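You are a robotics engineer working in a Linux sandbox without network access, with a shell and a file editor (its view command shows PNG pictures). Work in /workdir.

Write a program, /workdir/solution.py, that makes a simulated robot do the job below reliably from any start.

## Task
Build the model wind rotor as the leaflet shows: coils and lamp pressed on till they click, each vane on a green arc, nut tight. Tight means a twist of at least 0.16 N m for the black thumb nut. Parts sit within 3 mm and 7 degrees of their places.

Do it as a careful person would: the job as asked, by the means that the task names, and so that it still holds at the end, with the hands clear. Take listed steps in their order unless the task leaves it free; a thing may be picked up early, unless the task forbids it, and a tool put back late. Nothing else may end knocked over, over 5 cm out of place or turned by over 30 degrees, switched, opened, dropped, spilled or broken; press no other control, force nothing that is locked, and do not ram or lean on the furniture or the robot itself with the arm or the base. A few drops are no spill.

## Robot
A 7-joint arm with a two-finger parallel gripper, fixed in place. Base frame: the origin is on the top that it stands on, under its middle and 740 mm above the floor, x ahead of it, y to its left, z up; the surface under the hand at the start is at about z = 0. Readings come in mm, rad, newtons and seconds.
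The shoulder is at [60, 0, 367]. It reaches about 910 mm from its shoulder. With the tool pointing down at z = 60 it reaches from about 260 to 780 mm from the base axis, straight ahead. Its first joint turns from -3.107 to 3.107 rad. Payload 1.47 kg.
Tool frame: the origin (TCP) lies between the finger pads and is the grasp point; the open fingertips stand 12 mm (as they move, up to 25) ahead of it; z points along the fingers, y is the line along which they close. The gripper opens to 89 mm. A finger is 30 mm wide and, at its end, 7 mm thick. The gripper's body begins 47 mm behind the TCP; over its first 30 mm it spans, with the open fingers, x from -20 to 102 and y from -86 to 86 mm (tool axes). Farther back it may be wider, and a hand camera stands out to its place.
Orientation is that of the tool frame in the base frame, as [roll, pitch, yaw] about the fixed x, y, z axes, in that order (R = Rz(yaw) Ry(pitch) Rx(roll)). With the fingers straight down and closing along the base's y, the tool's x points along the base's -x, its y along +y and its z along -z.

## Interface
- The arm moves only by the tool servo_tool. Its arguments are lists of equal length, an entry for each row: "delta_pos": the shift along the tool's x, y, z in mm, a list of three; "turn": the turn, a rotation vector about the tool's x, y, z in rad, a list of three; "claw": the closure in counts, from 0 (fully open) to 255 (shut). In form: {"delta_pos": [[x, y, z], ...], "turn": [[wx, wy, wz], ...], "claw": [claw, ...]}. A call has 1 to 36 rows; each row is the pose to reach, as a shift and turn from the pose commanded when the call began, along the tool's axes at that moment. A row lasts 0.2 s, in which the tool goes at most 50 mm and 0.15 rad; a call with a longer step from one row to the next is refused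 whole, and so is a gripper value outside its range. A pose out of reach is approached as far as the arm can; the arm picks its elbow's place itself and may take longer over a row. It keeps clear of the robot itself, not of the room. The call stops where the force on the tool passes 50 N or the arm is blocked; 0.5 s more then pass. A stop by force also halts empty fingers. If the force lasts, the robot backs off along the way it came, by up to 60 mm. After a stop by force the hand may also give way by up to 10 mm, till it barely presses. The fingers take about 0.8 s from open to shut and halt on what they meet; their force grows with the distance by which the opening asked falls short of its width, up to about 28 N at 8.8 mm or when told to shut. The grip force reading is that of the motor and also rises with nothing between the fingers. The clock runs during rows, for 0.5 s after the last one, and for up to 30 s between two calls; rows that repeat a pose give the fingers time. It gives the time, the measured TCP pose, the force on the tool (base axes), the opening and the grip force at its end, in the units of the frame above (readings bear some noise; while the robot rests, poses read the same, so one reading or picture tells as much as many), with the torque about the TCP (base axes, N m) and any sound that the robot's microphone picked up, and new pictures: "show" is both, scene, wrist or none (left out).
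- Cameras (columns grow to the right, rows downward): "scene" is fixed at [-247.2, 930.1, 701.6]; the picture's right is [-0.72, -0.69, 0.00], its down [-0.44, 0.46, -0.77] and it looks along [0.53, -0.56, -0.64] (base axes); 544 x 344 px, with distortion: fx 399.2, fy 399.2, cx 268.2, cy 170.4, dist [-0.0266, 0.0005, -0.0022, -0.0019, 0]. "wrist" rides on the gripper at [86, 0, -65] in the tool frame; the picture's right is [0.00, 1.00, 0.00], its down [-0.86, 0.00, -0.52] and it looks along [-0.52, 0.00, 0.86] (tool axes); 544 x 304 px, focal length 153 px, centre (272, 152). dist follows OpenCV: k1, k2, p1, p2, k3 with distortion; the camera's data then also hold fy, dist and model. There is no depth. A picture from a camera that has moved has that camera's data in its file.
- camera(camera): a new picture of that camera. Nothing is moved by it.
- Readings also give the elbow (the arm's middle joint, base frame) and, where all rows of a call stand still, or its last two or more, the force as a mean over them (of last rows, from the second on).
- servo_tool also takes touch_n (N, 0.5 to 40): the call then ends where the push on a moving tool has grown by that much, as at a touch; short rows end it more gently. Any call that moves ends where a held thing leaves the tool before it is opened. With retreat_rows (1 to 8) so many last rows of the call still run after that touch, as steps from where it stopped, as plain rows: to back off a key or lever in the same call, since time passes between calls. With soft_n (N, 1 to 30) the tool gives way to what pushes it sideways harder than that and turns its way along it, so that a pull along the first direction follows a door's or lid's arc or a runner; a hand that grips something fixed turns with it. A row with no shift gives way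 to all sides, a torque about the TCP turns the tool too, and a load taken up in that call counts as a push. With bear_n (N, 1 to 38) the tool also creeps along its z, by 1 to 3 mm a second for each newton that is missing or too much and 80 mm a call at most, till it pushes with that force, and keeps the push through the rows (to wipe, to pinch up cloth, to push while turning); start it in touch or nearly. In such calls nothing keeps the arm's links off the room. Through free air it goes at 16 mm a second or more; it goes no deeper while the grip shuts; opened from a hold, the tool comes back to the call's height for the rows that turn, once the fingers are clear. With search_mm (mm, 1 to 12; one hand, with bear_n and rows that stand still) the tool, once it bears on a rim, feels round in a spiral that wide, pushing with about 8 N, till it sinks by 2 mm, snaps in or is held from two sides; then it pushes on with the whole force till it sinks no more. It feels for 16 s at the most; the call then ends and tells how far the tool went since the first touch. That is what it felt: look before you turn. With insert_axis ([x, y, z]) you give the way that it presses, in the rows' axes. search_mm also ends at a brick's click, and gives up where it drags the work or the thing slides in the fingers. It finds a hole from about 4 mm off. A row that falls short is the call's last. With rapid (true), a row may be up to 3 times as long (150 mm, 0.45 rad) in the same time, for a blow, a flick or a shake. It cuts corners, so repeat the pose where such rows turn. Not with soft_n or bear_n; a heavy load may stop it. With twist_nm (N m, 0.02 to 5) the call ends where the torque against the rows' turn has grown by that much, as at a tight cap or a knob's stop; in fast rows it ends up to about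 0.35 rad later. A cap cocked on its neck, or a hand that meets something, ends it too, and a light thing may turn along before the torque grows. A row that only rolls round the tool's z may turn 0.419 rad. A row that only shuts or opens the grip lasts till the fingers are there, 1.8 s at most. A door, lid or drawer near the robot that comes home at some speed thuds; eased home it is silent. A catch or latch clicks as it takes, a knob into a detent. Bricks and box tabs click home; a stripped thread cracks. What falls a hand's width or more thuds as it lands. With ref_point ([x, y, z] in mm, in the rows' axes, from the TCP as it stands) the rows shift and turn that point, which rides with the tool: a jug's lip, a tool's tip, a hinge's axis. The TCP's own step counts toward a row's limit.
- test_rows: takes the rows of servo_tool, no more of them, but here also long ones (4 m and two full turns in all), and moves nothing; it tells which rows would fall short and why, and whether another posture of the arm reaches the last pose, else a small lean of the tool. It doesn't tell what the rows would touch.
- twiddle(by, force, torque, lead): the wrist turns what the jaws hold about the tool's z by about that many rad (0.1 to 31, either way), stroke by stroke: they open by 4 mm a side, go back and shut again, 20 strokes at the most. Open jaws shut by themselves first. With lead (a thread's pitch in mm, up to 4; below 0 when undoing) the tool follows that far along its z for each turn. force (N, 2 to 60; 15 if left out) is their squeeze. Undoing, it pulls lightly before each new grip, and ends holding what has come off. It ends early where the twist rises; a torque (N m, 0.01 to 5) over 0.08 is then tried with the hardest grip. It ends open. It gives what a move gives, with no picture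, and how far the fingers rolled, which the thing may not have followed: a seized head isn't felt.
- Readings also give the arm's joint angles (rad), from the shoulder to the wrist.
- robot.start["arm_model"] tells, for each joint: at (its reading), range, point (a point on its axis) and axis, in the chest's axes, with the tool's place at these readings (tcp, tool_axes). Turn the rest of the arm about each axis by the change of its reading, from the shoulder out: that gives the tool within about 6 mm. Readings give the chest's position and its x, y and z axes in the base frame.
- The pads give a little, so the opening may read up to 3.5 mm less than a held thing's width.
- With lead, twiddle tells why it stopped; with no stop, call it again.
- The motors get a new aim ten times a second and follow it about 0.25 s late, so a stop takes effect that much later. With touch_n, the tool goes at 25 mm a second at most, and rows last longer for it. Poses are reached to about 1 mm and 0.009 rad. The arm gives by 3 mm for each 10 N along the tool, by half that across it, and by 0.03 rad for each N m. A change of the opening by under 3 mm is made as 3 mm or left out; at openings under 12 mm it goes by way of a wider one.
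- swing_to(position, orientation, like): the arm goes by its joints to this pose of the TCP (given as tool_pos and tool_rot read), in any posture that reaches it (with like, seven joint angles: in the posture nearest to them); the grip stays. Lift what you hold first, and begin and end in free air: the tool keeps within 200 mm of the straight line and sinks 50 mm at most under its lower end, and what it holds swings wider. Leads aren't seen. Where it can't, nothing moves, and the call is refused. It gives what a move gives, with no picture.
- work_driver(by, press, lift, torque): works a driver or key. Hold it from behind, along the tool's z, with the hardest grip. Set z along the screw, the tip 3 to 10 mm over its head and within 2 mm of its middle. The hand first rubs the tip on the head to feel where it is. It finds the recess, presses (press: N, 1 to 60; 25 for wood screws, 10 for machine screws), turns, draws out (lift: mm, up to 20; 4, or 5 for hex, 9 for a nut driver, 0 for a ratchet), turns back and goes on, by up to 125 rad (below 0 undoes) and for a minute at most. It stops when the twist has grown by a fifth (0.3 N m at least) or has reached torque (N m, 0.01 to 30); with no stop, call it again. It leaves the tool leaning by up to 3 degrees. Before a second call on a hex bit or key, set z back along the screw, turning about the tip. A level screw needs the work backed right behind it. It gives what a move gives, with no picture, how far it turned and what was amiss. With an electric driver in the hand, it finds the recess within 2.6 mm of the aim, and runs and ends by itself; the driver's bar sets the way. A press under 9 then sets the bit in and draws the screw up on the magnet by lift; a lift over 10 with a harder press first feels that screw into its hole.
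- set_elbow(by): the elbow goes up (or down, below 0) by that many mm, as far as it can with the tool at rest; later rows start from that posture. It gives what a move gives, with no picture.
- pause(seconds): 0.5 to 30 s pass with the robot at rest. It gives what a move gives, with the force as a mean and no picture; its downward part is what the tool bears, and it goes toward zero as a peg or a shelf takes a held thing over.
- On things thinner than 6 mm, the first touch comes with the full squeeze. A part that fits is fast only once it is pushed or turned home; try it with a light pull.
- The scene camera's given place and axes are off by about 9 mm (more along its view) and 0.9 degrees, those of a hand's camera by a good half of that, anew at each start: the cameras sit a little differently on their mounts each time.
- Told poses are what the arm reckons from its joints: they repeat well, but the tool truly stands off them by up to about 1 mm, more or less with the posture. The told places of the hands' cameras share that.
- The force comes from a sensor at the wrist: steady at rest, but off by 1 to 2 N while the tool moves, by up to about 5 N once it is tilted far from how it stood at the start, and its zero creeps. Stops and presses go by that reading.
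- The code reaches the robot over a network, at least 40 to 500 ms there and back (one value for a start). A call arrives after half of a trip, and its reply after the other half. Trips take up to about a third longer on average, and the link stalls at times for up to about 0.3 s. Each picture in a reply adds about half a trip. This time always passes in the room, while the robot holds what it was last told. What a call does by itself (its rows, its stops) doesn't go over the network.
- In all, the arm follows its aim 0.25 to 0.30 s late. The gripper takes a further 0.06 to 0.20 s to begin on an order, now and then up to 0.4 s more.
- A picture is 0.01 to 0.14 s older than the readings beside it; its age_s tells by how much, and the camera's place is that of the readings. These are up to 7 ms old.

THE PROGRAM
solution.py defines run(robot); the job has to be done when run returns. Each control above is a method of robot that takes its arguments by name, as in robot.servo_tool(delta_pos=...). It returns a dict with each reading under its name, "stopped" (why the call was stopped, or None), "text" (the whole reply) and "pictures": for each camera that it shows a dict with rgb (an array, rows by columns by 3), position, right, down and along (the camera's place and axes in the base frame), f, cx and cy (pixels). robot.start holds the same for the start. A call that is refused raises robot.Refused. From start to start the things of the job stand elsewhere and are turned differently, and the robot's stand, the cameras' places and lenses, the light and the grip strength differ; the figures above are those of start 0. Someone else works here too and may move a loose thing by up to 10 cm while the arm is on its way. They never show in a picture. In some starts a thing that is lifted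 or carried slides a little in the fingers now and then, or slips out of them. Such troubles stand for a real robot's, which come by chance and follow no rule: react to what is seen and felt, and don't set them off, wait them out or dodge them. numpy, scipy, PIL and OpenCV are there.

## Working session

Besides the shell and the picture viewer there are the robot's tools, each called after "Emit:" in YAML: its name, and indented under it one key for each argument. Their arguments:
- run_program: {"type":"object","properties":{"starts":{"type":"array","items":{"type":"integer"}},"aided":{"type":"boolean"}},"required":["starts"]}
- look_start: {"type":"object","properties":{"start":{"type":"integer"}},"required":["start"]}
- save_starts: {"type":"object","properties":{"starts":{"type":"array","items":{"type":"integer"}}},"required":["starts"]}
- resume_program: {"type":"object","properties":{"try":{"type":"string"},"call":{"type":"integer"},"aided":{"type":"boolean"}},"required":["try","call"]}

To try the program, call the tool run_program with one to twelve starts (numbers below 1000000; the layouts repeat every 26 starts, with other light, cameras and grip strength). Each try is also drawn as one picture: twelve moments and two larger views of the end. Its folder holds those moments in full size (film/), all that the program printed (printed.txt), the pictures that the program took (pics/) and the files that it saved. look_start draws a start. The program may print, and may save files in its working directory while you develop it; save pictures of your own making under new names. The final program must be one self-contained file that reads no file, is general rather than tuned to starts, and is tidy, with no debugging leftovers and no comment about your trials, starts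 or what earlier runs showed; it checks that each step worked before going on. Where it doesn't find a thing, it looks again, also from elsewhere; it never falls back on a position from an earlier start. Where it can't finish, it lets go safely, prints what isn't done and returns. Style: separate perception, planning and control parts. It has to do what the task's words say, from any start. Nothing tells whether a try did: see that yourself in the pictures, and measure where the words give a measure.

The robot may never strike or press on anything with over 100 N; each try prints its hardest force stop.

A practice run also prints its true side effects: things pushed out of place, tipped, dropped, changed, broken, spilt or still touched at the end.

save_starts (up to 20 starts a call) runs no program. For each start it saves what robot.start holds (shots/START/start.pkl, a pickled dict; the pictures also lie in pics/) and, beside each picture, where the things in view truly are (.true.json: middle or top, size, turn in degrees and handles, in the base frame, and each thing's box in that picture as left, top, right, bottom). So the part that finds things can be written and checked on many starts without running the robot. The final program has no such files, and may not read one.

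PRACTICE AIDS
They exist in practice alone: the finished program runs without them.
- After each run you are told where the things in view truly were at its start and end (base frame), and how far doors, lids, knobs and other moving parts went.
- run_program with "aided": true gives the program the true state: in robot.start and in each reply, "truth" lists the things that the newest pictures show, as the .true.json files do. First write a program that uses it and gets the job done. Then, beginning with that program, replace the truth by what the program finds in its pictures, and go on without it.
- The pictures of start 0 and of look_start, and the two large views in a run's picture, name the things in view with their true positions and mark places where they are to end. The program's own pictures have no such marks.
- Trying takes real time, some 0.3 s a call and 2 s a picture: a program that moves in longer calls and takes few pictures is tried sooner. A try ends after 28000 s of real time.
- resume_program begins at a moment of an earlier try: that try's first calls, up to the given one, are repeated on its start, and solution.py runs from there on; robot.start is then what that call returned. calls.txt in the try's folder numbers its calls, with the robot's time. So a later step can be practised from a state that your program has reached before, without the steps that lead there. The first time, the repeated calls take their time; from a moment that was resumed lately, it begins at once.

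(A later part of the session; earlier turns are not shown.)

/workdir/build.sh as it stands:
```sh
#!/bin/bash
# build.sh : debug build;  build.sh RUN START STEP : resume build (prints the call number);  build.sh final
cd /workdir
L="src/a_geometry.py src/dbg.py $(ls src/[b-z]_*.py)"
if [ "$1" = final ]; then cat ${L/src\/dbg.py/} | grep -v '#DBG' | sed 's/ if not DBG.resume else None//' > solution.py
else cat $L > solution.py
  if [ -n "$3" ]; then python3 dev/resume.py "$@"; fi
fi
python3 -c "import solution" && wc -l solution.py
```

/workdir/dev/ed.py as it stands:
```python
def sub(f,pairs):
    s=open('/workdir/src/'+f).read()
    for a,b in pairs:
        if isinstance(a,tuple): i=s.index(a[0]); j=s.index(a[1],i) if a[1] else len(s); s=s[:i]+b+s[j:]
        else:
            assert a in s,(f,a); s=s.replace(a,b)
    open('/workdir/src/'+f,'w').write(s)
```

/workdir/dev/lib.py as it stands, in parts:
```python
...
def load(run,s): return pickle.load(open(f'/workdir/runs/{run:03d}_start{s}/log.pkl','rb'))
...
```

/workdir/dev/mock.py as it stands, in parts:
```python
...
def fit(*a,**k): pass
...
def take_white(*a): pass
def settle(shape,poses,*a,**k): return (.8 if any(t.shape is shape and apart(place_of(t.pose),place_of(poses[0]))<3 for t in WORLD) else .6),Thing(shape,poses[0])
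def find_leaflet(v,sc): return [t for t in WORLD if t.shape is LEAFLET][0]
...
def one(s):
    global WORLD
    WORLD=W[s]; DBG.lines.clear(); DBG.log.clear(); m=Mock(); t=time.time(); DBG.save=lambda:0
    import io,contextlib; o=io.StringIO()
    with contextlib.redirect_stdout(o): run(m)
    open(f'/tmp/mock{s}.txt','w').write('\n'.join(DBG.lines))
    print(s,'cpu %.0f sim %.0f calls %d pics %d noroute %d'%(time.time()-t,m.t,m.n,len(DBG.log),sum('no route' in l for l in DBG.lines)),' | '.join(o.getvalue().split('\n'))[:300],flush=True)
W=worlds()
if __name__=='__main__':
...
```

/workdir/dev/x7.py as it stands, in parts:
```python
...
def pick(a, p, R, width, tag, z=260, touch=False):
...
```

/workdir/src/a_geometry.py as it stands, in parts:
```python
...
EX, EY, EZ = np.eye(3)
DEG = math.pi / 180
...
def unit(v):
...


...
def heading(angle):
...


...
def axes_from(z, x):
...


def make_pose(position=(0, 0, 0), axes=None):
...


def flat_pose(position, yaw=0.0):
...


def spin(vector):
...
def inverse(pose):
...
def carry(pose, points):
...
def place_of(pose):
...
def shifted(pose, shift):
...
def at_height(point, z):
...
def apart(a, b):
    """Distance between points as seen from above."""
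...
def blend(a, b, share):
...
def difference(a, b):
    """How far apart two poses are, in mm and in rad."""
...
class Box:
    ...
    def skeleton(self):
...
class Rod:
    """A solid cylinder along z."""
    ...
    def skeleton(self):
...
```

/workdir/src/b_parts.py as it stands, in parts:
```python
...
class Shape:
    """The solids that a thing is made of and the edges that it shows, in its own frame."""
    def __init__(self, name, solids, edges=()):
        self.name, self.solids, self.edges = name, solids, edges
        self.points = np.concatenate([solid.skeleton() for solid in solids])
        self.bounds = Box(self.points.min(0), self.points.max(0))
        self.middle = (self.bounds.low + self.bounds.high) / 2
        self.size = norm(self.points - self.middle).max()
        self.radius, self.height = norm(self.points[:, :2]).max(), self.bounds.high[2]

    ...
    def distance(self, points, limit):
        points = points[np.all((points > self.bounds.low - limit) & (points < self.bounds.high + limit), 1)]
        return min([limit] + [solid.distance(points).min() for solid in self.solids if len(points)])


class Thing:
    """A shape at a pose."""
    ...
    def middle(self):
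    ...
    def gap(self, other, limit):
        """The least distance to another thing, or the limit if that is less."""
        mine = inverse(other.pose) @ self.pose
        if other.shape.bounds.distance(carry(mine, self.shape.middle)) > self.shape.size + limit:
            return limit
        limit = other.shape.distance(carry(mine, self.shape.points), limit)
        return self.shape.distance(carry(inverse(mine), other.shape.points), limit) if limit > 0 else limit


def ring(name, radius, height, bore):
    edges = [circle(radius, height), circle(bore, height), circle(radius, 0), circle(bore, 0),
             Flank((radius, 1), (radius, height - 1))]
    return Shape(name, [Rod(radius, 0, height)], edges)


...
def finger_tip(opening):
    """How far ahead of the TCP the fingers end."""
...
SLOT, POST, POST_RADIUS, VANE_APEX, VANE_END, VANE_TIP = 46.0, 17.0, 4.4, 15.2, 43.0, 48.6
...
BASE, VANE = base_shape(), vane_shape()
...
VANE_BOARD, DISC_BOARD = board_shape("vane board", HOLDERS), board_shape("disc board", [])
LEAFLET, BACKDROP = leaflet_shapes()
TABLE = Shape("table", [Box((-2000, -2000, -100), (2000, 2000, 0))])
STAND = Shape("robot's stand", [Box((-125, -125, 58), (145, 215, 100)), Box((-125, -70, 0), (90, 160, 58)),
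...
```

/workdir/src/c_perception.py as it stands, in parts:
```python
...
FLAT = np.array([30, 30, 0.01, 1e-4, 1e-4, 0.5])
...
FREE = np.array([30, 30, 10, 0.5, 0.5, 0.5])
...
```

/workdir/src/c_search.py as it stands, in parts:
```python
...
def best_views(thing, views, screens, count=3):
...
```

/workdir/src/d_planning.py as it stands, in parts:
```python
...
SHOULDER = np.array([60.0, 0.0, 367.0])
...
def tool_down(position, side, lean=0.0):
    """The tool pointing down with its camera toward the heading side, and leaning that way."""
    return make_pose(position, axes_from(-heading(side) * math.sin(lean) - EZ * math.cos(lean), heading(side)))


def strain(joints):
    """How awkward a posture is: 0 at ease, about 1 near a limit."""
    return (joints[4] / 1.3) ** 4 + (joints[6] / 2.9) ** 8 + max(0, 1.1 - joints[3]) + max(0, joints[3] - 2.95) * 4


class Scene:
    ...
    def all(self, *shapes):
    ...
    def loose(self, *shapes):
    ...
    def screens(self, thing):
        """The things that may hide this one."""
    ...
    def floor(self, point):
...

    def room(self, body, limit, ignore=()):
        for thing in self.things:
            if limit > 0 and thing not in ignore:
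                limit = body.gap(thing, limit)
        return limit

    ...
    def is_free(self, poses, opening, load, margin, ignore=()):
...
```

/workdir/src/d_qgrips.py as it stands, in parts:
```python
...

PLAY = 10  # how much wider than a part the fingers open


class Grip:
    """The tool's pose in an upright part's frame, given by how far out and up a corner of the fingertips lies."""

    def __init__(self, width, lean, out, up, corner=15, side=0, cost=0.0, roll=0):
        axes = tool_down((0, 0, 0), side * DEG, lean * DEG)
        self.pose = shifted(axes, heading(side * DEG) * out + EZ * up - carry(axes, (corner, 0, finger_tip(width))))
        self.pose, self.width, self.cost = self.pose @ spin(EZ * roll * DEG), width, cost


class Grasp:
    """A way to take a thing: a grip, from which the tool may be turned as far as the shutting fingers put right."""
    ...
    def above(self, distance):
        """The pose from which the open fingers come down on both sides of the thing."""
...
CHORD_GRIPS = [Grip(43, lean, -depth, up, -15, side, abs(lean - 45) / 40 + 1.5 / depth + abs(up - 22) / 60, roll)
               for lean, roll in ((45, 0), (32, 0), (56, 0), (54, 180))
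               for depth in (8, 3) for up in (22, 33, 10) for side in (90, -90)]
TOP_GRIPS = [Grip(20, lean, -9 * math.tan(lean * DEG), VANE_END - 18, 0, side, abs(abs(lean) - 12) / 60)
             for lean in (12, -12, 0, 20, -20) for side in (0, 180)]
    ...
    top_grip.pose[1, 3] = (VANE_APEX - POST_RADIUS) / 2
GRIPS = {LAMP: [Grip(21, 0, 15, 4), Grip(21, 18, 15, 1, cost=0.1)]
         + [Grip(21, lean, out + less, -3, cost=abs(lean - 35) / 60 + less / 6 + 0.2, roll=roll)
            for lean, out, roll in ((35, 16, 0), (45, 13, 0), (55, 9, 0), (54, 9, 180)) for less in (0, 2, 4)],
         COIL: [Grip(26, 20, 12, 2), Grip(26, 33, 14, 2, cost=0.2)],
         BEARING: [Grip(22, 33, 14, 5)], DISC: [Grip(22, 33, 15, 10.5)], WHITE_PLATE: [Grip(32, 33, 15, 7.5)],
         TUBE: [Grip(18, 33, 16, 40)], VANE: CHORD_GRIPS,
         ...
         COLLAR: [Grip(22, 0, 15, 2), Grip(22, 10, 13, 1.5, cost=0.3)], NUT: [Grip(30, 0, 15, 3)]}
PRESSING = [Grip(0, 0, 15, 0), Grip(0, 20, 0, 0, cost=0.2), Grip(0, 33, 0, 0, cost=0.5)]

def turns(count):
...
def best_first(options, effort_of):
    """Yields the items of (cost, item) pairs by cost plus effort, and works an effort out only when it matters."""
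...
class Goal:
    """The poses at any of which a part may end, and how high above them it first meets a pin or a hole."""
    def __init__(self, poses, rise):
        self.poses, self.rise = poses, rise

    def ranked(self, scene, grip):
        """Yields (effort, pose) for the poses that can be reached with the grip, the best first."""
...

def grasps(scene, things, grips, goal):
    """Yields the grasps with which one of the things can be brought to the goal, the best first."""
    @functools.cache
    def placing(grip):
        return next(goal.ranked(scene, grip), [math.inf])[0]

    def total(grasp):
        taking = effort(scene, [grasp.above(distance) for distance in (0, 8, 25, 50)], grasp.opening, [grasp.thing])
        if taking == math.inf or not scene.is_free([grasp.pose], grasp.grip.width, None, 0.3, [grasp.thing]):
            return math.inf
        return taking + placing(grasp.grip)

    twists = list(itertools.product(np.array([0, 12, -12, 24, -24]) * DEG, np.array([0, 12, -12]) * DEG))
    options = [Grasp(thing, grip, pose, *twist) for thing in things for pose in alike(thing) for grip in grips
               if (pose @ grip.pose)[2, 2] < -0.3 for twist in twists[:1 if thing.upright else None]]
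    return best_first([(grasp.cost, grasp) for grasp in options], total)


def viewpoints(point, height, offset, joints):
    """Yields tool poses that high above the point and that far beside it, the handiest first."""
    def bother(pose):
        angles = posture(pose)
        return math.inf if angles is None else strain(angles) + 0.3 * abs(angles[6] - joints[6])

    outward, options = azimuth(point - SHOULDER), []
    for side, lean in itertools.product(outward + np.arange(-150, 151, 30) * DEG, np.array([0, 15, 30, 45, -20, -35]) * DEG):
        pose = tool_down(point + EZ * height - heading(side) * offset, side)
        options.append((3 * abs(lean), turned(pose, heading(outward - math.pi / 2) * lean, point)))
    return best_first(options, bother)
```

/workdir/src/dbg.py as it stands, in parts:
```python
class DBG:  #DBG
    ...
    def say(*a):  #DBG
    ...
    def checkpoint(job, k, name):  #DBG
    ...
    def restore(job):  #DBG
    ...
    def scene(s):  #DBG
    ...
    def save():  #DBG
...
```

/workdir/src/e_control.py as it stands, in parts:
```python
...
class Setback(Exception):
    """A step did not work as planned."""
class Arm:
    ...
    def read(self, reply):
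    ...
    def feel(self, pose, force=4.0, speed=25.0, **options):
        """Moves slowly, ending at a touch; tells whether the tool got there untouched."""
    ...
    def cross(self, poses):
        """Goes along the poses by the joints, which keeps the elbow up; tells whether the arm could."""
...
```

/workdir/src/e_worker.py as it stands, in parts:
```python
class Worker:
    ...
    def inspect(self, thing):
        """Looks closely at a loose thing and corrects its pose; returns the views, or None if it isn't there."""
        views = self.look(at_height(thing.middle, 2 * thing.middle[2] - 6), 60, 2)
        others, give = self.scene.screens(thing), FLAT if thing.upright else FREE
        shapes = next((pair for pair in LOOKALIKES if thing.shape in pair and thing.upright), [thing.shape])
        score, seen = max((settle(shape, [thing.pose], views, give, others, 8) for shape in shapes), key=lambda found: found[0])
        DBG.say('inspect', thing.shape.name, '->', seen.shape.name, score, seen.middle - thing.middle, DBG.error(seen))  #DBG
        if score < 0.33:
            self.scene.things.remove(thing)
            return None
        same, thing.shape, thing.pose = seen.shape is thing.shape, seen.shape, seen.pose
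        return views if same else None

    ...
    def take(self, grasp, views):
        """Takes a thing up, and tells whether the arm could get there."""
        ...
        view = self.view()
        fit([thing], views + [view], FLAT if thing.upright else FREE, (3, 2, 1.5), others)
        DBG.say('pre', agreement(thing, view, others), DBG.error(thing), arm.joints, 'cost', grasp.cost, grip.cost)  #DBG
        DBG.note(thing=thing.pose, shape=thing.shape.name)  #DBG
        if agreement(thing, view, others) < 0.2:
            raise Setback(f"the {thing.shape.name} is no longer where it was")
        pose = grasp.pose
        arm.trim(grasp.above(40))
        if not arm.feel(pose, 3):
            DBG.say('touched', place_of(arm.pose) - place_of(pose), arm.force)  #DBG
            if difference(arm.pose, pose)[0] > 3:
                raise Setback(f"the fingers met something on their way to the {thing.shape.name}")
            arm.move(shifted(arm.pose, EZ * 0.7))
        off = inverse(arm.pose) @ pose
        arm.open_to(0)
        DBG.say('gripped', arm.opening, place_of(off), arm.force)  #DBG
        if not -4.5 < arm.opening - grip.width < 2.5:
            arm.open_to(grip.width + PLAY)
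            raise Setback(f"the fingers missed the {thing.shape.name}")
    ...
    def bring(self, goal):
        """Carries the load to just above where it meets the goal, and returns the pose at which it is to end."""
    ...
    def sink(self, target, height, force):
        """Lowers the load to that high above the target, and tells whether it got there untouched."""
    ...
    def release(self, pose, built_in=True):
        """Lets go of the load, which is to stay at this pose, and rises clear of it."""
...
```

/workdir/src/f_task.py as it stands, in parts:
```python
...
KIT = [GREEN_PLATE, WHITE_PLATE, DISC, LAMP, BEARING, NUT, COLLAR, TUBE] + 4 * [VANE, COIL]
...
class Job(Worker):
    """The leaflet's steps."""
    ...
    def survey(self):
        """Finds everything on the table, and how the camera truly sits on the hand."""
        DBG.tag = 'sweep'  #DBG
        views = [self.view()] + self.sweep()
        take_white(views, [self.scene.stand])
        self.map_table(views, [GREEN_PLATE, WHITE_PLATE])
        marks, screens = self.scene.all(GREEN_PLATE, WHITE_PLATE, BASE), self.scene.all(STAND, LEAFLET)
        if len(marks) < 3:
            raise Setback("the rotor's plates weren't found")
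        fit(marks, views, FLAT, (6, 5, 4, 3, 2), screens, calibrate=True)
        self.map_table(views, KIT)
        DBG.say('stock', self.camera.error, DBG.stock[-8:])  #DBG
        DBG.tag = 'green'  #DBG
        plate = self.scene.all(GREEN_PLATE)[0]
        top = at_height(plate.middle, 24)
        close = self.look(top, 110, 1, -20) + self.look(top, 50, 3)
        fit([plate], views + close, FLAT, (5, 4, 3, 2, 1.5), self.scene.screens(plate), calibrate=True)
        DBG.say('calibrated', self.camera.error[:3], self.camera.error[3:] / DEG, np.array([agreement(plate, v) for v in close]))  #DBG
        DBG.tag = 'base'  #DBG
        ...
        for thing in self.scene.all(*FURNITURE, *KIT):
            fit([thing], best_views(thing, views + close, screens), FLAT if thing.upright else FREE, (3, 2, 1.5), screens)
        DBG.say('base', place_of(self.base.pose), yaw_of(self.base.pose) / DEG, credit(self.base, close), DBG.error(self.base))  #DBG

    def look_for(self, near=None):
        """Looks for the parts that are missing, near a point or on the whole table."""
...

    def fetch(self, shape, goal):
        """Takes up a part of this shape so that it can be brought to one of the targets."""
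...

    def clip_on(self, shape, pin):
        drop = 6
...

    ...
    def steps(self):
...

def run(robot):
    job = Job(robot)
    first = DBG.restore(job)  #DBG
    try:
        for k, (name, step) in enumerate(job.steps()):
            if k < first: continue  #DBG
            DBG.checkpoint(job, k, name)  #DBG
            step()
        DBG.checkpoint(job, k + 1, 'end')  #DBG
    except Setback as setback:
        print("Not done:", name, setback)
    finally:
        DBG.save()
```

```bash
cd /workdir && python3 - <<'E'
exec(open('dev/ed.py').read())
sub('d_planning.py',[("+ max(0, joints[3] - 2.95) * 4\n","+ max(0, joints[3] - 2.95) * 4 + max(0, 0.35 - abs(joints[5])) * 3\n"),
("    def room(self",'''    def rest(self, thing):
        """Raises a thing that was seen to reach into what it lies on."""
        thing.pose = shifted(thing.pose, -EZ * min(thing.gap(floor, 0.1) for floor in self.all(TABLE, VANE_BOARD, DISC_BOARD)))

    def covers(self, thing):
        """Whether another loose thing lies on this one."""
        lifted = [Thing(thing.shape, shifted(thing.pose, EZ * height)) for height in (6, 12, 18)]
        return any(other.middle[2] > thing.middle[2] and min(body.gap(other, 1) for body in lifted) < -0.8
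                   for other in self.screens(thing) if not other.upright)

    def room(self''')])
sub('d_qgrips.py',[
("        self.pose, self.width, self.cost = self.pose @ spin(EZ * roll * DEG), width, cost\n",
 "        self.pose, self.width, self.cost = self.pose @ spin(EZ * roll * DEG), width, cost\n"),
("PRESSING = [",'''LEANS = [(lean, roll) for lean in (0, 20, 35, 50) for roll in (0, 180)]


def moving_grips(thing):
    """Grips that do for moving a thing aside, as it stands or lies."""
    shape, width = thing.shape, GRIPS[thing.shape][0].width
    if shape is VANE:
        return TOP_GRIPS if thing.upright else CHORD_GRIPS + [
            Grip(43, lean, -depth, up, -15, side, 1.5 / depth + abs(up - 15) / 60, roll)
            for lean in (90, 72) for roll in (0, 180) for depth in (8, 3) for up in (15, 40) for side in (90, -90)]
    if thing.upright:
        up = carry(GRIPS[shape][0].pose, (15, 0, finger_tip(width)))[2]
        return [Grip(width, lean, 15 - lean / 7, up, cost=lean / 60, roll=roll) for lean, roll in LEANS]
    across = [Grip(width, 90 - lean, 2.5 - shape.radius, shape.height / 2 + 15 - lean / 5, -15, cost=lean / 60, roll=roll)
              for lean, roll in LEANS]
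    lengthwise = [Grip(shape.height, 90, 3 - shape.radius, shape.height / 2, 0, cost=0.3 + abs(aside) / 20, roll=roll, aside=aside)
                  for roll in (90, -90) for aside in (0, 6, -6, 10, -10)]
    return across + lengthwise


PRESSING = ['''),
("cost=0.0, roll=0):","cost=0.0, roll=0, aside=0):"),("EZ * up - carry","EY * aside + EZ * up - carry"),
(("TOP_GRIPS =","GRIPS = {"),'''TOP_GRIPS = [Grip(20, lean, -9 * math.tan(lean * DEG), VANE_END - 18, 0, side, abs(abs(lean) - 12) / 60,
                  aside=(VANE_APEX - POST_RADIUS) / 2) for lean in (12, -12, 0, 20, -20) for side in (0, 180)]
'''),
("        self.poses, self.rise = poses, rise\n",'''        self.poses, self.rise, self.efforts = poses, rise, {}

    def effort(self, scene, grip):
        if grip not in self.efforts:
            self.efforts[grip] = next(self.ranked(scene, grip), [math.inf])[0]
        return self.efforts[grip]
'''),
(("def grasps(","def viewpoints"),'''def grasps(scene, things, grips, goal, twists=SMALL_TWISTS):
    """Yields the grasps with which one of the things can be brought to the goal, the best first."""
    def total(grasp):
        taking = effort(scene, [grasp.above(distance) for distance in (0.7, 8, 25, 50)], grasp.opening, [grasp.thing])
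        if taking == math.inf or not scene.is_free([grasp.above(0.7)], grasp.grip.width, None, 0.3, [grasp.thing]):
            return math.inf
        grasp.effort = taking + goal.effort(scene, grasp.grip)
        return grasp.effort

    options = [Grasp(thing, grip, pose, roll * DEG, skew * DEG) for thing in things if not scene.covers(thing)
               for pose in alike(thing) for grip in grips if (pose @ grip.pose)[2, 2] < -0.3
               for roll, skew in twists[:1 if thing.upright else None]]
    return best_first([(grasp.cost, grasp) for grasp in options], total)


def better_places(scene, thing, goal=None):
    """Free places near a thing to put it down on; with a goal, such from which it can be brought there."""
    def worth(pose):
        moved = Thing(thing.shape, pose)
        if scene.room(moved, 1) < 1 or scene.room(moved, 30, scene.all(TABLE) + boards) < 30:
            return math.inf
        best = goal and next(grasps(scene, [moved], GRIPS[thing.shape][:12], goal, SMALL_TWISTS[:1]), None)
        return 0 if not goal else best.cost + best.effort if best else math.inf

    boards, axes = scene.all(VANE_BOARD, DISC_BOARD), thing.pose[:3, :3]
    up = axes[:, 2] if thing.upright else axes[:, 1] if thing.shape is VANE else unit(EZ - axes[:, 2] * axes[2, 2])
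    level = spin(np.cross(up * np.sign(up[2]), EZ)) @ make_pose(axes=axes) @ make_pose(-thing.shape.middle)
    level = shifted(level, EZ * (1.5 - carry(level, thing.shape.points)[:, 2].min()))
    grid = [blend(boards[0].pose, boards[1].pose, share)[:3, 3] + boards[0].pose[:3, 1] * y
            for share in np.linspace(-0.15, 1.15, 27) for y in range(-120, 121, 30)]
    spots = [at_height(point, scene.floor(point)) for point in grid]
    spots = [spot for spot in spots if scene.room(Thing(ELBOW_ROOM, make_pose(spot)), 0.5) >= 0.5]
    options = [(apart(spot, thing.middle) / 150 + abs(apart(spot, SHOULDER) - 430) / 100, make_pose(spot) @ turn @ level)
               for spot in spots for turn in turns(8)]
    return Goal(list(itertools.islice(best_first(options, worth), 12)), 0)


'''),
("PLAY = 10  # how much wider than a part the fingers open\n",'''PLAY = 10  # how much wider than a part the fingers open
SMALL_TWISTS = list(itertools.product((0, 12, -12), (0, 12, -12)))  # degrees of roll and skew
LARGE_TWISTS = list(itertools.product((0, 15, -15, 30, -30), (0, 15, -15, 30, -30)))
''')])
sub('b_parts.py',[("TABLE = Shape","ELBOW_ROOM = Shape(\"room for the fingers\", [Rod(36, 1.5, 30)])\nTABLE = Shape")])
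sub('e_worker.py',[("        return views if same else None","        if not thing.upright:\n            self.scene.rest(thing)\n        return views if same else None"),
('''        if not arm.feel(pose, 3):''','''        if not (arm.feel(grasp.above(4), 3) and arm.feel(grasp.above(0 if thing.upright else -2), 3, 8)):'''),
("difference(arm.pose, pose)[0] > 3:","arm.pose[2, 3] - pose[2, 3] > 3.5:")])
sub('f_task.py',[(("    def fetch(","    def clip_on"),'''    def pick(self, thing, options):
        """Looks at the thing and takes it by one of the grasps that options then gives; tells whether it did."""
        DBG.tag = 'inspect'  #DBG
        views = self.inspect(thing)
        if not views:
            self.look_for(thing.middle)
            raise Setback(f"the {thing.shape.name} is not where it was")
        return any(self.take(grasp, views) for grasp in itertools.islice(options(), 5))

    def move_aside(self, thing, goal=None):
        """Puts a thing down where there is more room, and tells whether it could be taken."""
        places = better_places(self.scene, thing, goal)
        DBG.say('move aside', thing.shape.name, len(places.poses))  #DBG
        if not self.pick(thing, lambda: grasps(self.scene, [thing], moving_grips(thing), places, LARGE_TWISTS)):
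            return False
        self.put_down(goal)
        return True

    def put_down(self, goal=None):
        target = self.bring(better_places(self.scene, Thing(self.load.shape, self.arm.pose @ self.load.pose), goal))
        self.sink(target, -5, 3)
        self.release(self.arm.pose @ self.load.pose, False)

    def fetch(self, shape, goal):
        """Takes up a part of this shape so that it can be brought to the goal."""
        if not self.scene.loose(shape):
            self.look_for()
        things = self.scene.loose(shape)
        best = next(grasps(self.scene, things, GRIPS[shape], goal), None)
        for thing in sorted(things, key=lambda thing: not best or thing is not best.thing):
            if self.pick(thing, lambda: grasps(self.scene, [thing], GRIPS[shape], goal)):
                return
        for thing in things:
            near = sorted(self.scene.loose(*KIT), key=lambda other: thing.gap(other, 200))
            if self.move_aside(thing, goal) or any(self.move_aside(other) for other in near[1:3]):
                raise Setback(f"there was no room to take the {shape.name}")
        raise Setback(f"the {shape.name} " + ("can't be taken" if things else "wasn't found"))

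'''),
("            fit([thing], best_views(thing, views + close, screens), FLAT if thing.upright else FREE, (3, 2, 1.5), screens)\n",
"            fit([thing], best_views(thing, views + close, screens), FLAT if thing.upright else FREE, (3, 2, 1.5), screens)\n            if not thing.upright:\n                self.scene.rest(thing)\n"),
(("def run(",None),'''def run(robot):
    job = Job(robot)
    first = DBG.restore(job)  #DBG
    try:
        for k, (name, step) in enumerate(job.steps()):
            if k < first: continue  #DBG
            DBG.checkpoint(job, k, name)  #DBG
            for attempt in range(5):
                try:
                    step()
                    break
                except Setback as setback:
                    DBG.say('SETBACK', setback)
                    if job.load or attempt == 4 or not any(w in str(setback) for w in ('where', 'no room', 'fingers m')): raise
        DBG.checkpoint(job, k + 1, 'end')  #DBG
    except Setback as setback:
        print("Not done:", k, name, setback)
    finally:
        DBG.save()
''')])
E
./build.sh; OMP_NUM_THREADS=1 python3 dev/mock.py 2>&1 | tail -30; grep -c "move aside" /tmp/mock*.txt | tr '\n' ' '
```

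```text
1694 solution.py
Still running in the background as job /tmp/bash_jobs.1000/f4c55a5178f6 (pid 3777).
```

```bash
cd /workdir && kill -- -$(cat /tmp/bash_jobs.1000/f4c55a5178f6/pid); ls -lt /tmp/mock*.txt | head -12; cat > /tmp/pr.py <<'E'
__name__='x'; exec(open('/workdir/dev/mock.py').read())
import cProfile,pstats,signal
def h(*a): raise KeyboardInterrupt
signal.signal(signal.SIGALRM,h); signal.alarm(60)
pr=cProfile.Profile()
try: pr.runcall(one,int(sys.argv[1]))
except KeyboardInterrupt: print(DBG.lines[-4:])
pstats.Stats(pr).sort_stats('cumtime').print_stats(22)
E
OMP_NUM_THREADS=1 python3 /tmp/pr.py 1 | cut -c1-170 | grep -v '^$'
```

```text
-rw-r--r-- 1 agent agent 11276 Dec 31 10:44 /tmp/mock12.txt
-rw-r--r-- 1 agent agent 10694 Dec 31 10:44 /tmp/mock16.txt
-rw-r--r-- 1 agent agent  3230 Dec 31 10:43 /tmp/mock11.txt
-rw-r--r-- 1 agent agent  9933 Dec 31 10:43 /tmp/mock8.txt
-rw-r--r-- 1 agent agent 15926 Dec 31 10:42 /tmp/mock0.txt
-rw-r--r-- 1 agent agent 11296 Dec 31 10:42 /tmp/mock6.txt
-rw-r--r-- 1 agent agent  4931 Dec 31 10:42 /tmp/mock5.txt
-rw-r--r-- 1 agent agent 10088 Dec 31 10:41 /tmp/mock3.txt
-rw-r--r-- 1 agent agent 10555 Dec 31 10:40 /tmp/mock2.txt
-rw-r--r-- 1 agent agent  3005 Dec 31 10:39 /tmp/mock1.txt
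-rw-r--r-- 1 agent agent  8004 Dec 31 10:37 /tmp/mock17.txt
1 cpu 53 sim 196 calls 116 pics 66 noroute 0 Not done: 1 lamp there was no room to take the lamp | 
         48563956 function calls (48559649 primitive calls) in 52.990 seconds
   Ordered by: cumulative time
   List reduced from 444 to 22 due to restriction <22>
   ncalls  tottime  percall  cumtime  percall filename:lineno(function)
        1    0.000    0.000   52.991   52.991 <string>:38(one)
        1    0.001    0.001   52.988   52.988 /workdir/src/f_task.py:181(run)
        5    0.000    0.000   52.187   10.437 /workdir/src/f_task.py:173(<lambda>)
        5    0.001    0.000   52.187   10.437 /workdir/src/f_task.py:99(clip_on)
        5    0.001    0.000   52.184   10.437 /workdir/src/f_task.py:84(fetch)
       12    0.003    0.000   49.634    4.136 /workdir/src/f_task.py:70(move_aside)
  967/409    0.024    0.000   45.165    0.110 /workdir/src/d_qgrips.py:108(best_first)
    21775    0.411    0.000   43.085    0.002 /workdir/src/d_planning.py:103(clearance)
     8211    0.034    0.000   42.757    0.005 /workdir/src/d_qgrips.py:141(total)
       16    0.028    0.002   35.825    2.239 /workdir/src/d_qgrips.py:154(better_places)
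  450/400    0.002    0.000   35.071    0.088 {built-in method builtins.next}
     9697    0.061    0.000   34.424    0.004 /workdir/src/d_qgrips.py:97(effort)
    25853    0.172    0.000   33.769    0.001 /workdir/src/d_planning.py:97(room)
   431391    1.095    0.000   33.623    0.000 /workdir/src/b_parts.py:94(gap)
     1304    0.008    0.000   33.412    0.026 /workdir/src/d_qgrips.py:156(worth)
   258281    3.982    0.000   23.182    0.000 /workdir/src/b_parts.py:75(distance)
   949455    3.748    0.000   17.303    0.000 /workdir/src/a_geometry.py:146(distance)
4290/1593    0.002    0.000   16.518    0.010 {built-in method builtins.any}
       17    0.003    0.000   14.429    0.849 /workdir/src/f_task.py:61(pick)
       11    0.000    0.000   13.202    1.200 /workdir/src/f_task.py:95(<genexpr>)
      189    0.008    0.000   11.842    0.063 /workdir/src/d_qgrips.py:130(ranked)
     1491    0.003    0.000   11.478    0.008 /workdir/src/d_qgrips.py:125(effort)
```

```bash
cd /workdir && python3 - <<'E'
exec(open('dev/ed.py').read())
sub('b_parts.py',[('''        points = points[np.all((points > self.bounds.low - limit) & (points < self.bounds.high + limit), 1)]
        return min([limit] + [solid.distance(points).min() for solid in self.solids if len(points)])''',
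'''        points = points[((points > self.bounds.low - limit) & (points < self.bounds.high + limit)).all(1)]
        if not len(points):
            return limit
        near = ((points.max(0) > self.lows - limit) & (points.min(0) < self.highs + limit)).all(1)
        return min([limit] + [solid.distance(points).min() for solid in itertools.compress(self.solids, near)])'''),
('''        self.points = np.concatenate([solid.skeleton() for solid in solids])
''','''        skeletons = [solid.skeleton() for solid in solids]
        self.points = np.concatenate(skeletons)
        self.lows, self.highs = np.swapaxes([(points.min(0) - 2, points.max(0) + 2) for points in skeletons], 0, 1)
'''),
(('''        mine = inverse(other.pose)''','\n\ndef ring'),'''        if math.dist(self.middle, other.middle) > self.shape.size + other.shape.size + limit:
            return limit
        mine = inverse(other.pose) @ self.pose
        limit = other.shape.distance(carry(mine, self.shape.points), limit)
        return self.shape.distance(carry(inverse(mine), other.shape.points), limit) if limit > 0 else limit
''')])
sub('d_qgrips.py',[("return 0 if not goal else best.cost + best.effort if best else math.inf","return 0 if not goal else 0.3 * best.effort if best else math.inf")])
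E
sed -i 's/^    WORLD=W\[s\];/    import signal; signal.signal(signal.SIGALRM,lambda *a:(_ for _ in ()).throw(Setback("TIMEOUT"))); signal.alarm(70)\n    WORLD=W[s];/' dev/mock.py; OMP_NUM_THREADS=1 timeout 500 python3 dev/mock.py 2>&1 | tail -30; grep -c "move aside" /tmp/mock*.txt | tr '\n' ' '; grep -v "load\|inspect" /tmp/mock1.txt | tail -n +6 | head -20 | cut -c1-200
```

```text
6 cpu 26 sim 865 calls 514 pics 145 noroute 1 
8 cpu 29 sim 734 calls 420 pics 153 noroute 0 Not done: 12 vane there was no room to take the vane | 
11 cpu 21 sim 195 calls 118 pics 63 noroute 0 Not done: 1 lamp there was no room to take the lamp | 
16 cpu 23 sim 880 calls 513 pics 138 noroute 0 
12 cpu 51 sim 823 calls 475 pics 148 noroute 4 Not done: 13 vane there was no room to take the vane | 
Process ForkPoolWorker-1:
Traceback (most recent call last):
  File "/workdir/dev/mock.py", line 40, in <lambda>
    import signal; signal.signal(signal.SIGALRM,lambda *a:(_ for _ in ()).throw(Setback("TIMEOUT"))); signal.alarm(70)
                                                          ~~~~~~~~~~~~~~~~~~~~~^^^^^^^^^^^^^^^^^^^^
  File "/workdir/dev/mock.py", line 40, in <genexpr>
    import signal; signal.signal(signal.SIGALRM,lambda *a:(_ for _ in ()).throw(Setback("TIMEOUT"))); signal.alarm(70)
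Setback: TIMEOUT
17 cpu 70 sim 899 calls 517 pics 151 noroute 0 Not done: 16 thumb nut TIMEOUT | 
/tmp/mock0.txt:19 /tmp/mock1.txt:12 /tmp/mock11.txt:10 /tmp/mock12.txt:12 /tmp/mock16.txt:0 /tmp/mock17.txt:3 /tmp/mock2.txt:0 /tmp/mock3.txt:11 /tmp/mock5.txt:3 /tmp/mock6.txt:1 /tmp/mock8.txt:15 46.8 #19 move aside lamp 12
48.8 #21 move aside thumb nut 12
55.2 #24 pre 0.8  [ 0.7 0.5 0. 2.2 -0.5 0.7 -0.7] cost 0.33 0.33
61.2 #24 gripped 30 [-0. 0. 0.] [0. 0. 0.]
70.8 #26 sink -5 True [ 0. 0. -5.] [0. 0. 0.]
73.6 #26 SETBACK there was no room to take the lamp
78.8 #28 move aside lamp 12
80.8 #30 move aside thumb nut 12
90.2 #34 SETBACK the coil is not where it was
94.2 #36 move aside lamp 12
96.2 #38 move aside thumb nut 12
101.2 #41 pre 0.8  [ 0.7 0.5 0. 2.2 -0.5 0.7 -0.7] cost 0.33 0.33
107.2 #41 gripped 30 [ 0. 0. -0.] [0. 0. 0.]
116.0 #43 sink -5 True [ 0. 0. -5.] [0. 0. 0.]
118.8 #43 SETBACK there was no room to take the lamp
124.0 #45 move aside lamp 12
126.0 #47 move aside coil 12
129.4 #49 move aside vane 10
136.4 #52 pre 0.8  [0.5 0.4 0. 2.4 0.5 0.9 0. ] cost 0.72 0.72
142.6 #52 gripped 43 [-1.2 0. -1.6] [0. 0. 0.]
```

```bash
cd /workdir && python3 - <<'E'
exec(open('dev/ed.py').read())
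sub('d_planning.py',[("    return make_pose(position, axes_from(-heading(side) * math.sin(lean) - EZ * math.cos(lean), heading(side)))","    return flat_pose(position, side) @ spin(EY * lean) @ spin(EX * math.pi)")])
s=open('dev/mock.py').read()
s=s.replace("    open(f'/tmp/mock{s}.txt'","    signal.alarm(0); open(f'/tmp/mock{s}.txt'").replace('Setback("TIMEOUT")','TimeoutError()').replace("    with contextlib.redirect_stdout(o): run(m)","    with contextlib.redirect_stdout(o):\n        try: run(m)\n        except TimeoutError: print('TIMEOUT')\n    pickle.dump(DBG.points,open(f'/tmp/mock{s}.pkl','wb')); DBG.points={}")
s=s.replace("(.8 if any(t.shape is shape and apart(place_of(t.pose),place_of(poses[0]))<3 for t in WORLD) else .6)","(.8 if getattr(sys._getframe(2).f_locals.get('thing'),'shape',shape) is shape else .6)")
open('dev/mock.py','w').write(s)
E
./build.sh; (OMP_NUM_THREADS=1 timeout 500 python3 dev/mock.py > /tmp/mock.out 2>&1 &) ; sleep 100; cat /tmp/mock.out
```

```text
1699 solution.py
1 cpu 30 sim 207 calls 125 pics 68 noroute 0 Not done: 1 lamp the lamp can't be taken | 
0 cpu 39 sim 1009 calls 586 pics 173 noroute 1 
2 cpu 30 sim 841 calls 496 pics 138 noroute 0 
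3 cpu 33 sim 742 calls 430 pics 129 noroute 0 Not done: 13 vane the vane can't be taken | 
6 cpu 26 sim 863 calls 514 pics 145 noroute 1 
```

Emit:
run_program:
  starts: [2,6,16,29,34,43]
  aided: true

```text
start 2: the program ran to its end; ended at 414 s after 242 calls; force stops 0; side effects: rotor coil is still touched; picture: runs/014_start2/film.png
truly, at the start (base frame, mm): rotor base middle [358.0, 15.0, 92.0], turned -92.0 degrees; brass bearing middle [265.0, 385.0, 17.0], turned -90.0 degrees; black magnet disc middle [279.0, -339.0, 20.0], turned -102.0 degrees; white rotor plate middle [230.0, -204.0, 15.0], turned -102.0 degrees; green rotor plate middle [379.0, -234.0, 15.0], turned -102.0 degrees; spacer tube middle [397.0, -385.0, 41.0], turned 75.0 degrees; red collar middle [269.0, 332.0, 11.0], turned -96.0 degrees; rotor vane middle [517.0, 339.0, 11.0], turned -64.0 degrees; rotor vane middle [389.0, 156.0, 20.0], turned -137.0 degrees; rotor vane middle [426.0, 423.0, 20.0], turned 49.0 degrees; rotor vane middle [270.0, 290.0, 16.0], turned 55.0 degrees; copper coil middle [180.0, 407.0, 15.0], turned -77.0 degrees; copper coil middle [103.0, 352.0, 9.0], turned -44.0 degrees; copper coil middle [179.0, 207.0, 15.0], turned 95.0 degrees; copper coil middle [79.0, 292.0, 9.0], turned -56.0 degrees; yellow signal lamp middle [405.0, 294.0, 16.0], turned 66.0 degrees
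truly, at the end (base frame, mm): rotor base middle [357.0, 15.0, 92.0], turned -93.0 degrees; brass bearing middle [265.0, 385.0, 17.0], turned -90.0 degrees; black magnet disc middle [279.0, -339.0, 20.0], turned -102.0 degrees; white rotor plate middle [230.0, -204.0, 15.0], turned -102.0 degrees; green rotor plate middle [379.0, -234.0, 15.0], turned -102.0 degrees; spacer tube middle [397.0, -385.0, 41.0], turned 75.0 degrees; red collar middle [269.0, 332.0, 11.0], turned -96.0 degrees; rotor vane middle [517.0, 339.0, 11.0], turned -64.0 degrees; rotor vane middle [389.0, 156.0, 20.0], turned -137.0 degrees; rotor vane middle [426.0, 423.0, 20.0], turned 49.0 degrees; rotor vane middle [270.0, 290.0, 16.0], turned 55.0 degrees; copper coil middle [180.0, 407.0, 15.0], turned -77.0 degrees; copper coil middle [329.0, -10.0, 31.0], turned 161.0 degrees; copper coil middle [385.0, 41.0, 33.0], turned 104.0 degrees; copper coil middle [382.0, -12.0, 31.0], turned 175.0 degrees; yellow signal lamp middle [298.0, -62.0, 39.0], turned -13.0 degrees
Not done: 4 coil the coil didn't go on

start 6: the program ran to its end; ended at 429 s after 279 calls; force stops 0; side effects: none; picture: runs/014_start6/film.png
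truly, at the start (base frame, mm): rotor base middle [401.0, -28.0, 92.0], turned -18.0 degrees; brass bearing middle [672.0, 297.0, 17.0], turned -135.0 degrees; black magnet disc middle [152.0, -285.0, 20.0], turned -129.0 degrees; white rotor plate middle [172.0, -142.0, 15.0], turned -129.0 degrees; green rotor plate middle [289.0, -239.0, 15.0], turned -129.0 degrees; red collar middle [629.0, 254.0, 11.0], turned -135.0 degrees; rotor vane middle [717.0, 55.0, 13.0], turned -33.0 degrees; rotor vane middle [571.0, 214.0, 16.0], turned -17.0 degrees; rotor vane middle [835.0, 187.0, 19.0], turned -114.0 degrees; rotor vane middle [663.0, 168.0, 16.0], turned -131.0 degrees; copper coil middle [480.0, 402.0, 9.0], turned 33.0 degrees; copper coil middle [517.0, 348.0, 9.0], turned 147.0 degrees; copper coil middle [477.0, 302.0, 9.0], turned 6.0 degrees; copper coil middle [494.0, 235.0, 15.0], turned 147.0 degrees; yellow signal lamp middle [598.0, 164.0, 17.0], turned -85.0 degrees; black thumb nut middle [563.0, 61.0, 8.0], turned 119.0 degrees
truly, at the end (base frame, mm): rotor base middle [401.0, -28.0, 92.0], turned -18.0 degrees; brass bearing middle [672.0, 297.0, 17.0], turned -135.0 degrees; black magnet disc middle [152.0, -285.0, 20.0], turned -129.0 degrees; white rotor plate middle [172.0, -142.0, 15.0], turned -129.0 degrees; green rotor plate middle [289.0, -239.0, 15.0], turned -129.0 degrees; spacer tube middle [226.0, -368.0, 41.0], turned -129.0 degrees; red collar middle [629.0, 254.0, 11.0], turned -135.0 degrees; rotor vane middle [717.0, 55.0, 13.0], turned -33.0 degrees; rotor vane middle [571.0, 214.0, 16.0], turned -17.0 degrees; rotor vane middle [839.0, 192.0, 15.0], turned -123.0 degrees; rotor vane middle [663.0, 168.0, 16.0],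 turned -131.0 degrees; copper coil middle [434.0, -11.0, 31.0], turned 11.0 degrees; copper coil middle [488.0, 339.0, 9.0], turned 139.0 degrees; copper coil middle [384.0, 5.0, 31.0], turned -9.0 degrees; copper coil middle [418.0, -61.0, 31.0], turned 49.0 degrees; yellow signal lamp middle [460.0, -105.0, 39.0], turned 166.0 degrees
Not done: 5 coil the arm was stopped on its way

start 16: the program ran to its end; ended at 194 s after 122 calls; force stops 0; side effects: none; picture: runs/014_start16/film.png
truly, at the start (base frame, mm): rotor base middle [257.0, 56.0, 92.0], turned 157.0 degrees; brass bearing middle [215.0, 435.0, 17.0], turned -90.0 degrees; white rotor plate middle [147.0, -217.0, 15.0], turned -87.0 degrees; green rotor plate middle [299.0, -208.0, 15.0], turned -87.0 degrees; spacer tube middle [395.0, -319.0, 35.0], turned -35.0 degrees; red collar middle [215.0, 375.0, 11.0], turned -90.0 degrees; rotor vane middle [357.0, 470.0, 18.0], turned 107.0 degrees; rotor vane middle [250.0, 210.0, 13.0], turned -87.0 degrees; rotor vane middle [413.0, 329.0, 20.0], turned -152.0 degrees; rotor vane middle [335.0, 360.0, 20.0], turned 124.0 degrees; copper coil middle [20.0, 367.0, 9.0], turned 77.0 degrees; copper coil middle [129.0, 449.0, 15.0], turned -20.0 degrees; copper coil middle [155.0, 253.0, 15.0], turned 152.0 degrees; copper coil middle [24.0, 255.0, 9.0], turned -15.0 degrees; yellow signal lamp middle [215.0, 255.0, 23.0], turned 90.0 degrees; black thumb nut middle [199.0, 325.0, 14.0], turned 59.0 degrees
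truly, at the end (base frame, mm): rotor base middle [257.0, 56.0, 92.0], turned 157.0 degrees; brass bearing middle [215.0, 435.0, 17.0], turned -90.0 degrees; black magnet disc middle [230.0, -335.0, 20.0], turned -87.0 degrees; white rotor plate middle [147.0, -217.0, 15.0], turned -87.0 degrees; green rotor plate middle [299.0, -208.0, 15.0], turned -87.0 degrees; spacer tube middle [395.0, -319.0, 35.0], turned -35.0 degrees; red collar middle [215.0, 375.0, 11.0], turned -90.0 degrees; rotor vane middle [357.0, 470.0, 18.0], turned 107.0 degrees; rotor vane middle [250.0, 210.0, 13.0], turned -87.0 degrees; rotor vane middle [413.0, 329.0, 20.0], turned -152.0 degrees; rotor vane middle [335.0, 360.0, 20.0], turned 124.0 degrees; copper coil middle [20.0, 367.0, 9.0], turned 77.0 degrees; copper coil middle [129.0, 449.0, 15.0], turned -20.0 degrees; copper coil middle [155.0, 253.0, 15.0], turned 152.0 degrees; copper coil middle [24.0, 255.0, 9.0], turned -15.0 degrees; yellow signal lamp middle [215.0, 255.0, 23.0], turned 90.0 degrees
Not done: 1 lamp the lamp is not where it was

start 29: the program ran to its end; ended at 278 s after 224 calls; force stops 0; side effects: none; picture: runs/014_start29/film.png
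truly, at the start (base frame, mm): rotor base middle [350.0, 31.0, 92.0], turned -85.0 degrees; brass bearing middle [265.0, 435.0, 17.0], turned -90.0 degrees; black magnet disc middle [312.0, -366.0, 20.0], turned -88.0 degrees; white rotor plate middle [232.0, -246.0, 15.0], turned -88.0 degrees; green rotor plate middle [384.0, -240.0, 15.0], turned -88.0 degrees; spacer tube middle [440.0, -335.0, 41.0], turned -180.0 degrees; red collar middle [281.0, 378.0, 11.0], turned 83.0 degrees; rotor vane middle [472.0, 406.0, 13.0], turned 179.0 degrees; rotor vane middle [244.0, 246.0, 18.0], turned 64.0 degrees; rotor vane middle [335.0, 478.0, 20.0], turned -171.0 degrees; rotor vane middle [349.0, 288.0, 24.0], turned -79.0 degrees; copper coil middle [50.0, 407.0, 9.0], turned -156.0 degrees; copper coil middle [184.0, 351.0, 15.0], turned 180.0 degrees; copper coil middle [181.0, 238.0, 15.0], turned -34.0 degrees; copper coil middle [31.0, 228.0, 9.0], turned 132.0 degrees; yellow signal lamp middle [243.0, 179.0, 10.0], turned 17.0 degrees
truly, at the end (base frame, mm): rotor base middle [350.0, 32.0, 92.0], turned -85.0 degrees; brass bearing middle [265.0, 435.0, 17.0], turned -90.0 degrees; black magnet disc middle [312.0, -366.0, 20.0], turned -88.0 degrees; white rotor plate middle [232.0, -246.0, 15.0], turned -88.0 degrees; green rotor plate middle [384.0, -240.0, 15.0], turned -88.0 degrees; spacer tube middle [440.0, -335.0, 41.0], turned -180.0 degrees; red collar middle [281.0, 378.0, 11.0], turned 83.0 degrees; rotor vane middle [472.0, 406.0, 13.0], turned 179.0 degrees; rotor vane middle [244.0, 246.0, 18.0], turned 64.0 degrees; rotor vane middle [335.0, 478.0, 20.0], turned -171.0 degrees; rotor vane middle [349.0, 288.0, 24.0], turned -79.0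 degrees; copper coil middle [184.0, 239.0, 15.0], turned -37.0 degrees; copper coil middle [31.0, 228.0, 9.0], turned 132.0 degrees; black thumb nut middle [437.0, 200.0, 10.0], turned 156.0 degrees; vane board middle [315.0, 345.0, 7.0], turned -90.0 degrees; leaflet middle [585.0, 40.0, 133.0], turned -90.0 degrees
Not done: 4 coil the coil didn't come up

start 34: the program ran to its end; ended at 614 s after 508 calls; force stops 0; side effects: none; picture: runs/014_start34/film.png
truly, at the start (base frame, mm): rotor base middle [261.0, -327.0, 92.0], turned 54.0 degrees; brass bearing middle [704.0, -280.0, 17.0], turned -145.0 degrees; black magnet disc middle [-112.0, -297.0, 20.0], turned -178.0 degrees; white rotor plate middle [8.0, -216.0, 15.0], turned -178.0 degrees; green rotor plate middle [14.0, -368.0, 15.0], turned -178.0 degrees; spacer tube middle [-153.0, -424.0, 41.0], turned 44.0 degrees; red collar middle [625.0, -265.0, 11.0], turned -180.0 degrees; rotor vane middle [742.0, -376.0, 18.0], turned 98.0 degrees; rotor vane middle [428.0, -430.0, 16.0], turned 89.0 degrees; rotor vane middle [714.0, -490.0, 15.0], turned 76.0 degrees; rotor vane middle [480.0, -432.0, 28.0], turned -23.0 degrees; copper coil middle [605.0, -69.0, 9.0], turned -26.0 degrees; copper coil middle [708.0, -196.0, 15.0], turned 108.0 degrees; copper coil middle [530.0, -84.0, 9.0], turned -65.0 degrees; copper coil middle [478.0, -88.0, 9.0], turned -154.0 degrees; yellow signal lamp middle [479.0, -249.0, 16.0], turned 159.0 degrees
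truly, at the end (base frame, mm): rotor base middle [264.0, -329.0, 92.0], turned 55.0 degrees; black magnet disc middle [264.0, -329.0, 57.0], turned -150.0 degrees; white rotor plate middle [263.0, -329.0, 60.0], turned -150.0 degrees; green rotor plate middle [14.0, -368.0, 15.0], turned -178.0 degrees; spacer tube middle [265.0, -329.0, 106.0], turned 98.0 degrees; red collar middle [627.0, -269.0, 11.0], turned 180.0 degrees; rotor vane middle [655.0, -339.0, 57.0], turned 180.0 degrees; rotor vane middle [425.0, -431.0, 15.0], turned 87.0 degrees; rotor vane middle [714.0, -490.0, 15.0], turned 75.0 degrees; rotor vane middle [477.0, -434.0, 28.0], turned -23.0 degrees; copper coil middle [271.0, -365.0, 31.0], turned 165.0 degrees; copper coil middle [301.0, -322.0, 31.0], turned -41.0 degrees; yellow signal lamp middle [355.0, -294.0, 39.0], turned 134.0 degrees; black thumb nut middle [578.0, -302.0, 14.0], turned -27.0 degrees; vane board middle [596.0, -318.0, 7.0], turned 180.0 degrees; leaflet middle [290.0, -585.0, 133.0], turned 180.0 degrees
Not done: 10 vane the vane can't be taken from its holder

start 43: the program ran to its end; ended at 132 s after 77 calls; force stops 0; side effects: rotor lamp is still touched; picture: runs/014_start43/film.png
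truly, at the start (base frame, mm): rotor base middle [374.0, 81.0, 92.0], turned -89.0 degrees; brass bearing middle [265.0, 485.0, 17.0], turned -90.0 degrees; black magnet disc middle [300.0, -267.0, 20.0], turned -80.0 degrees; white rotor plate middle [205.0, -158.0, 15.0], turned -80.0 degrees; green rotor plate middle [354.0, -133.0, 15.0], turned -80.0 degrees; spacer tube middle [411.0, -266.0, 41.0], turned -80.0 degrees; red collar middle [265.0, 425.0, 11.0], turned -90.0 degrees; rotor vane middle [353.0, 514.0, 20.0], turned 48.0 degrees; rotor vane middle [388.0, 427.0, 17.0], turned 6.0 degrees; rotor vane middle [397.0, 560.0, 15.0], turned -47.0 degrees; rotor vane middle [277.0, 327.0, 16.0], turned 111.0 degrees; copper coil middle [56.0, 426.0, 9.0], turned 33.0 degrees; copper coil middle [188.0, 458.0, 15.0], turned 14.0 degrees; copper coil middle [124.0, 302.0, 9.0], turned -161.0 degrees; copper coil middle [68.0, 326.0, 9.0], turned -124.0 degrees; yellow signal lamp middle [437.0, 219.0, 11.0], turned 85.0 degrees
truly, at the end (base frame, mm): rotor base middle [374.0, 81.0, 92.0], turned -89.0 degrees; brass bearing middle [265.0, 485.0, 17.0], turned -90.0 degrees; black magnet disc middle [300.0, -267.0, 20.0], turned -80.0 degrees; white rotor plate middle [205.0, -158.0, 15.0], turned -80.0 degrees; green rotor plate middle [354.0, -133.0, 15.0], turned -80.0 degrees; spacer tube middle [411.0, -266.0, 41.0], turned -80.0 degrees; red collar middle [265.0, 425.0, 11.0], turned -90.0 degrees; rotor vane middle [353.0, 514.0, 20.0], turned 48.0 degrees; rotor vane middle [388.0, 427.0, 17.0], turned 6.0 degrees; rotor vane middle [397.0, 560.0, 15.0], turned -47.0 degrees; rotor vane middle [277.0, 327.0, 16.0], turned 111.0 degrees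; copper coil middle [56.0, 426.0, 9.0], turned 33.0 degrees; copper coil middle [188.0, 458.0, 15.0], turned 14.0 degrees; copper coil middle [124.0, 302.0, 9.0], turned -161.0 degrees; copper coil middle [68.0, 326.0, 9.0], turned -124.0 degrees; yellow signal lamp middle [438.0, 218.0, 35.0], turned 87.0 degrees
Not done: 1 lamp there is no way to the lamp's place
```

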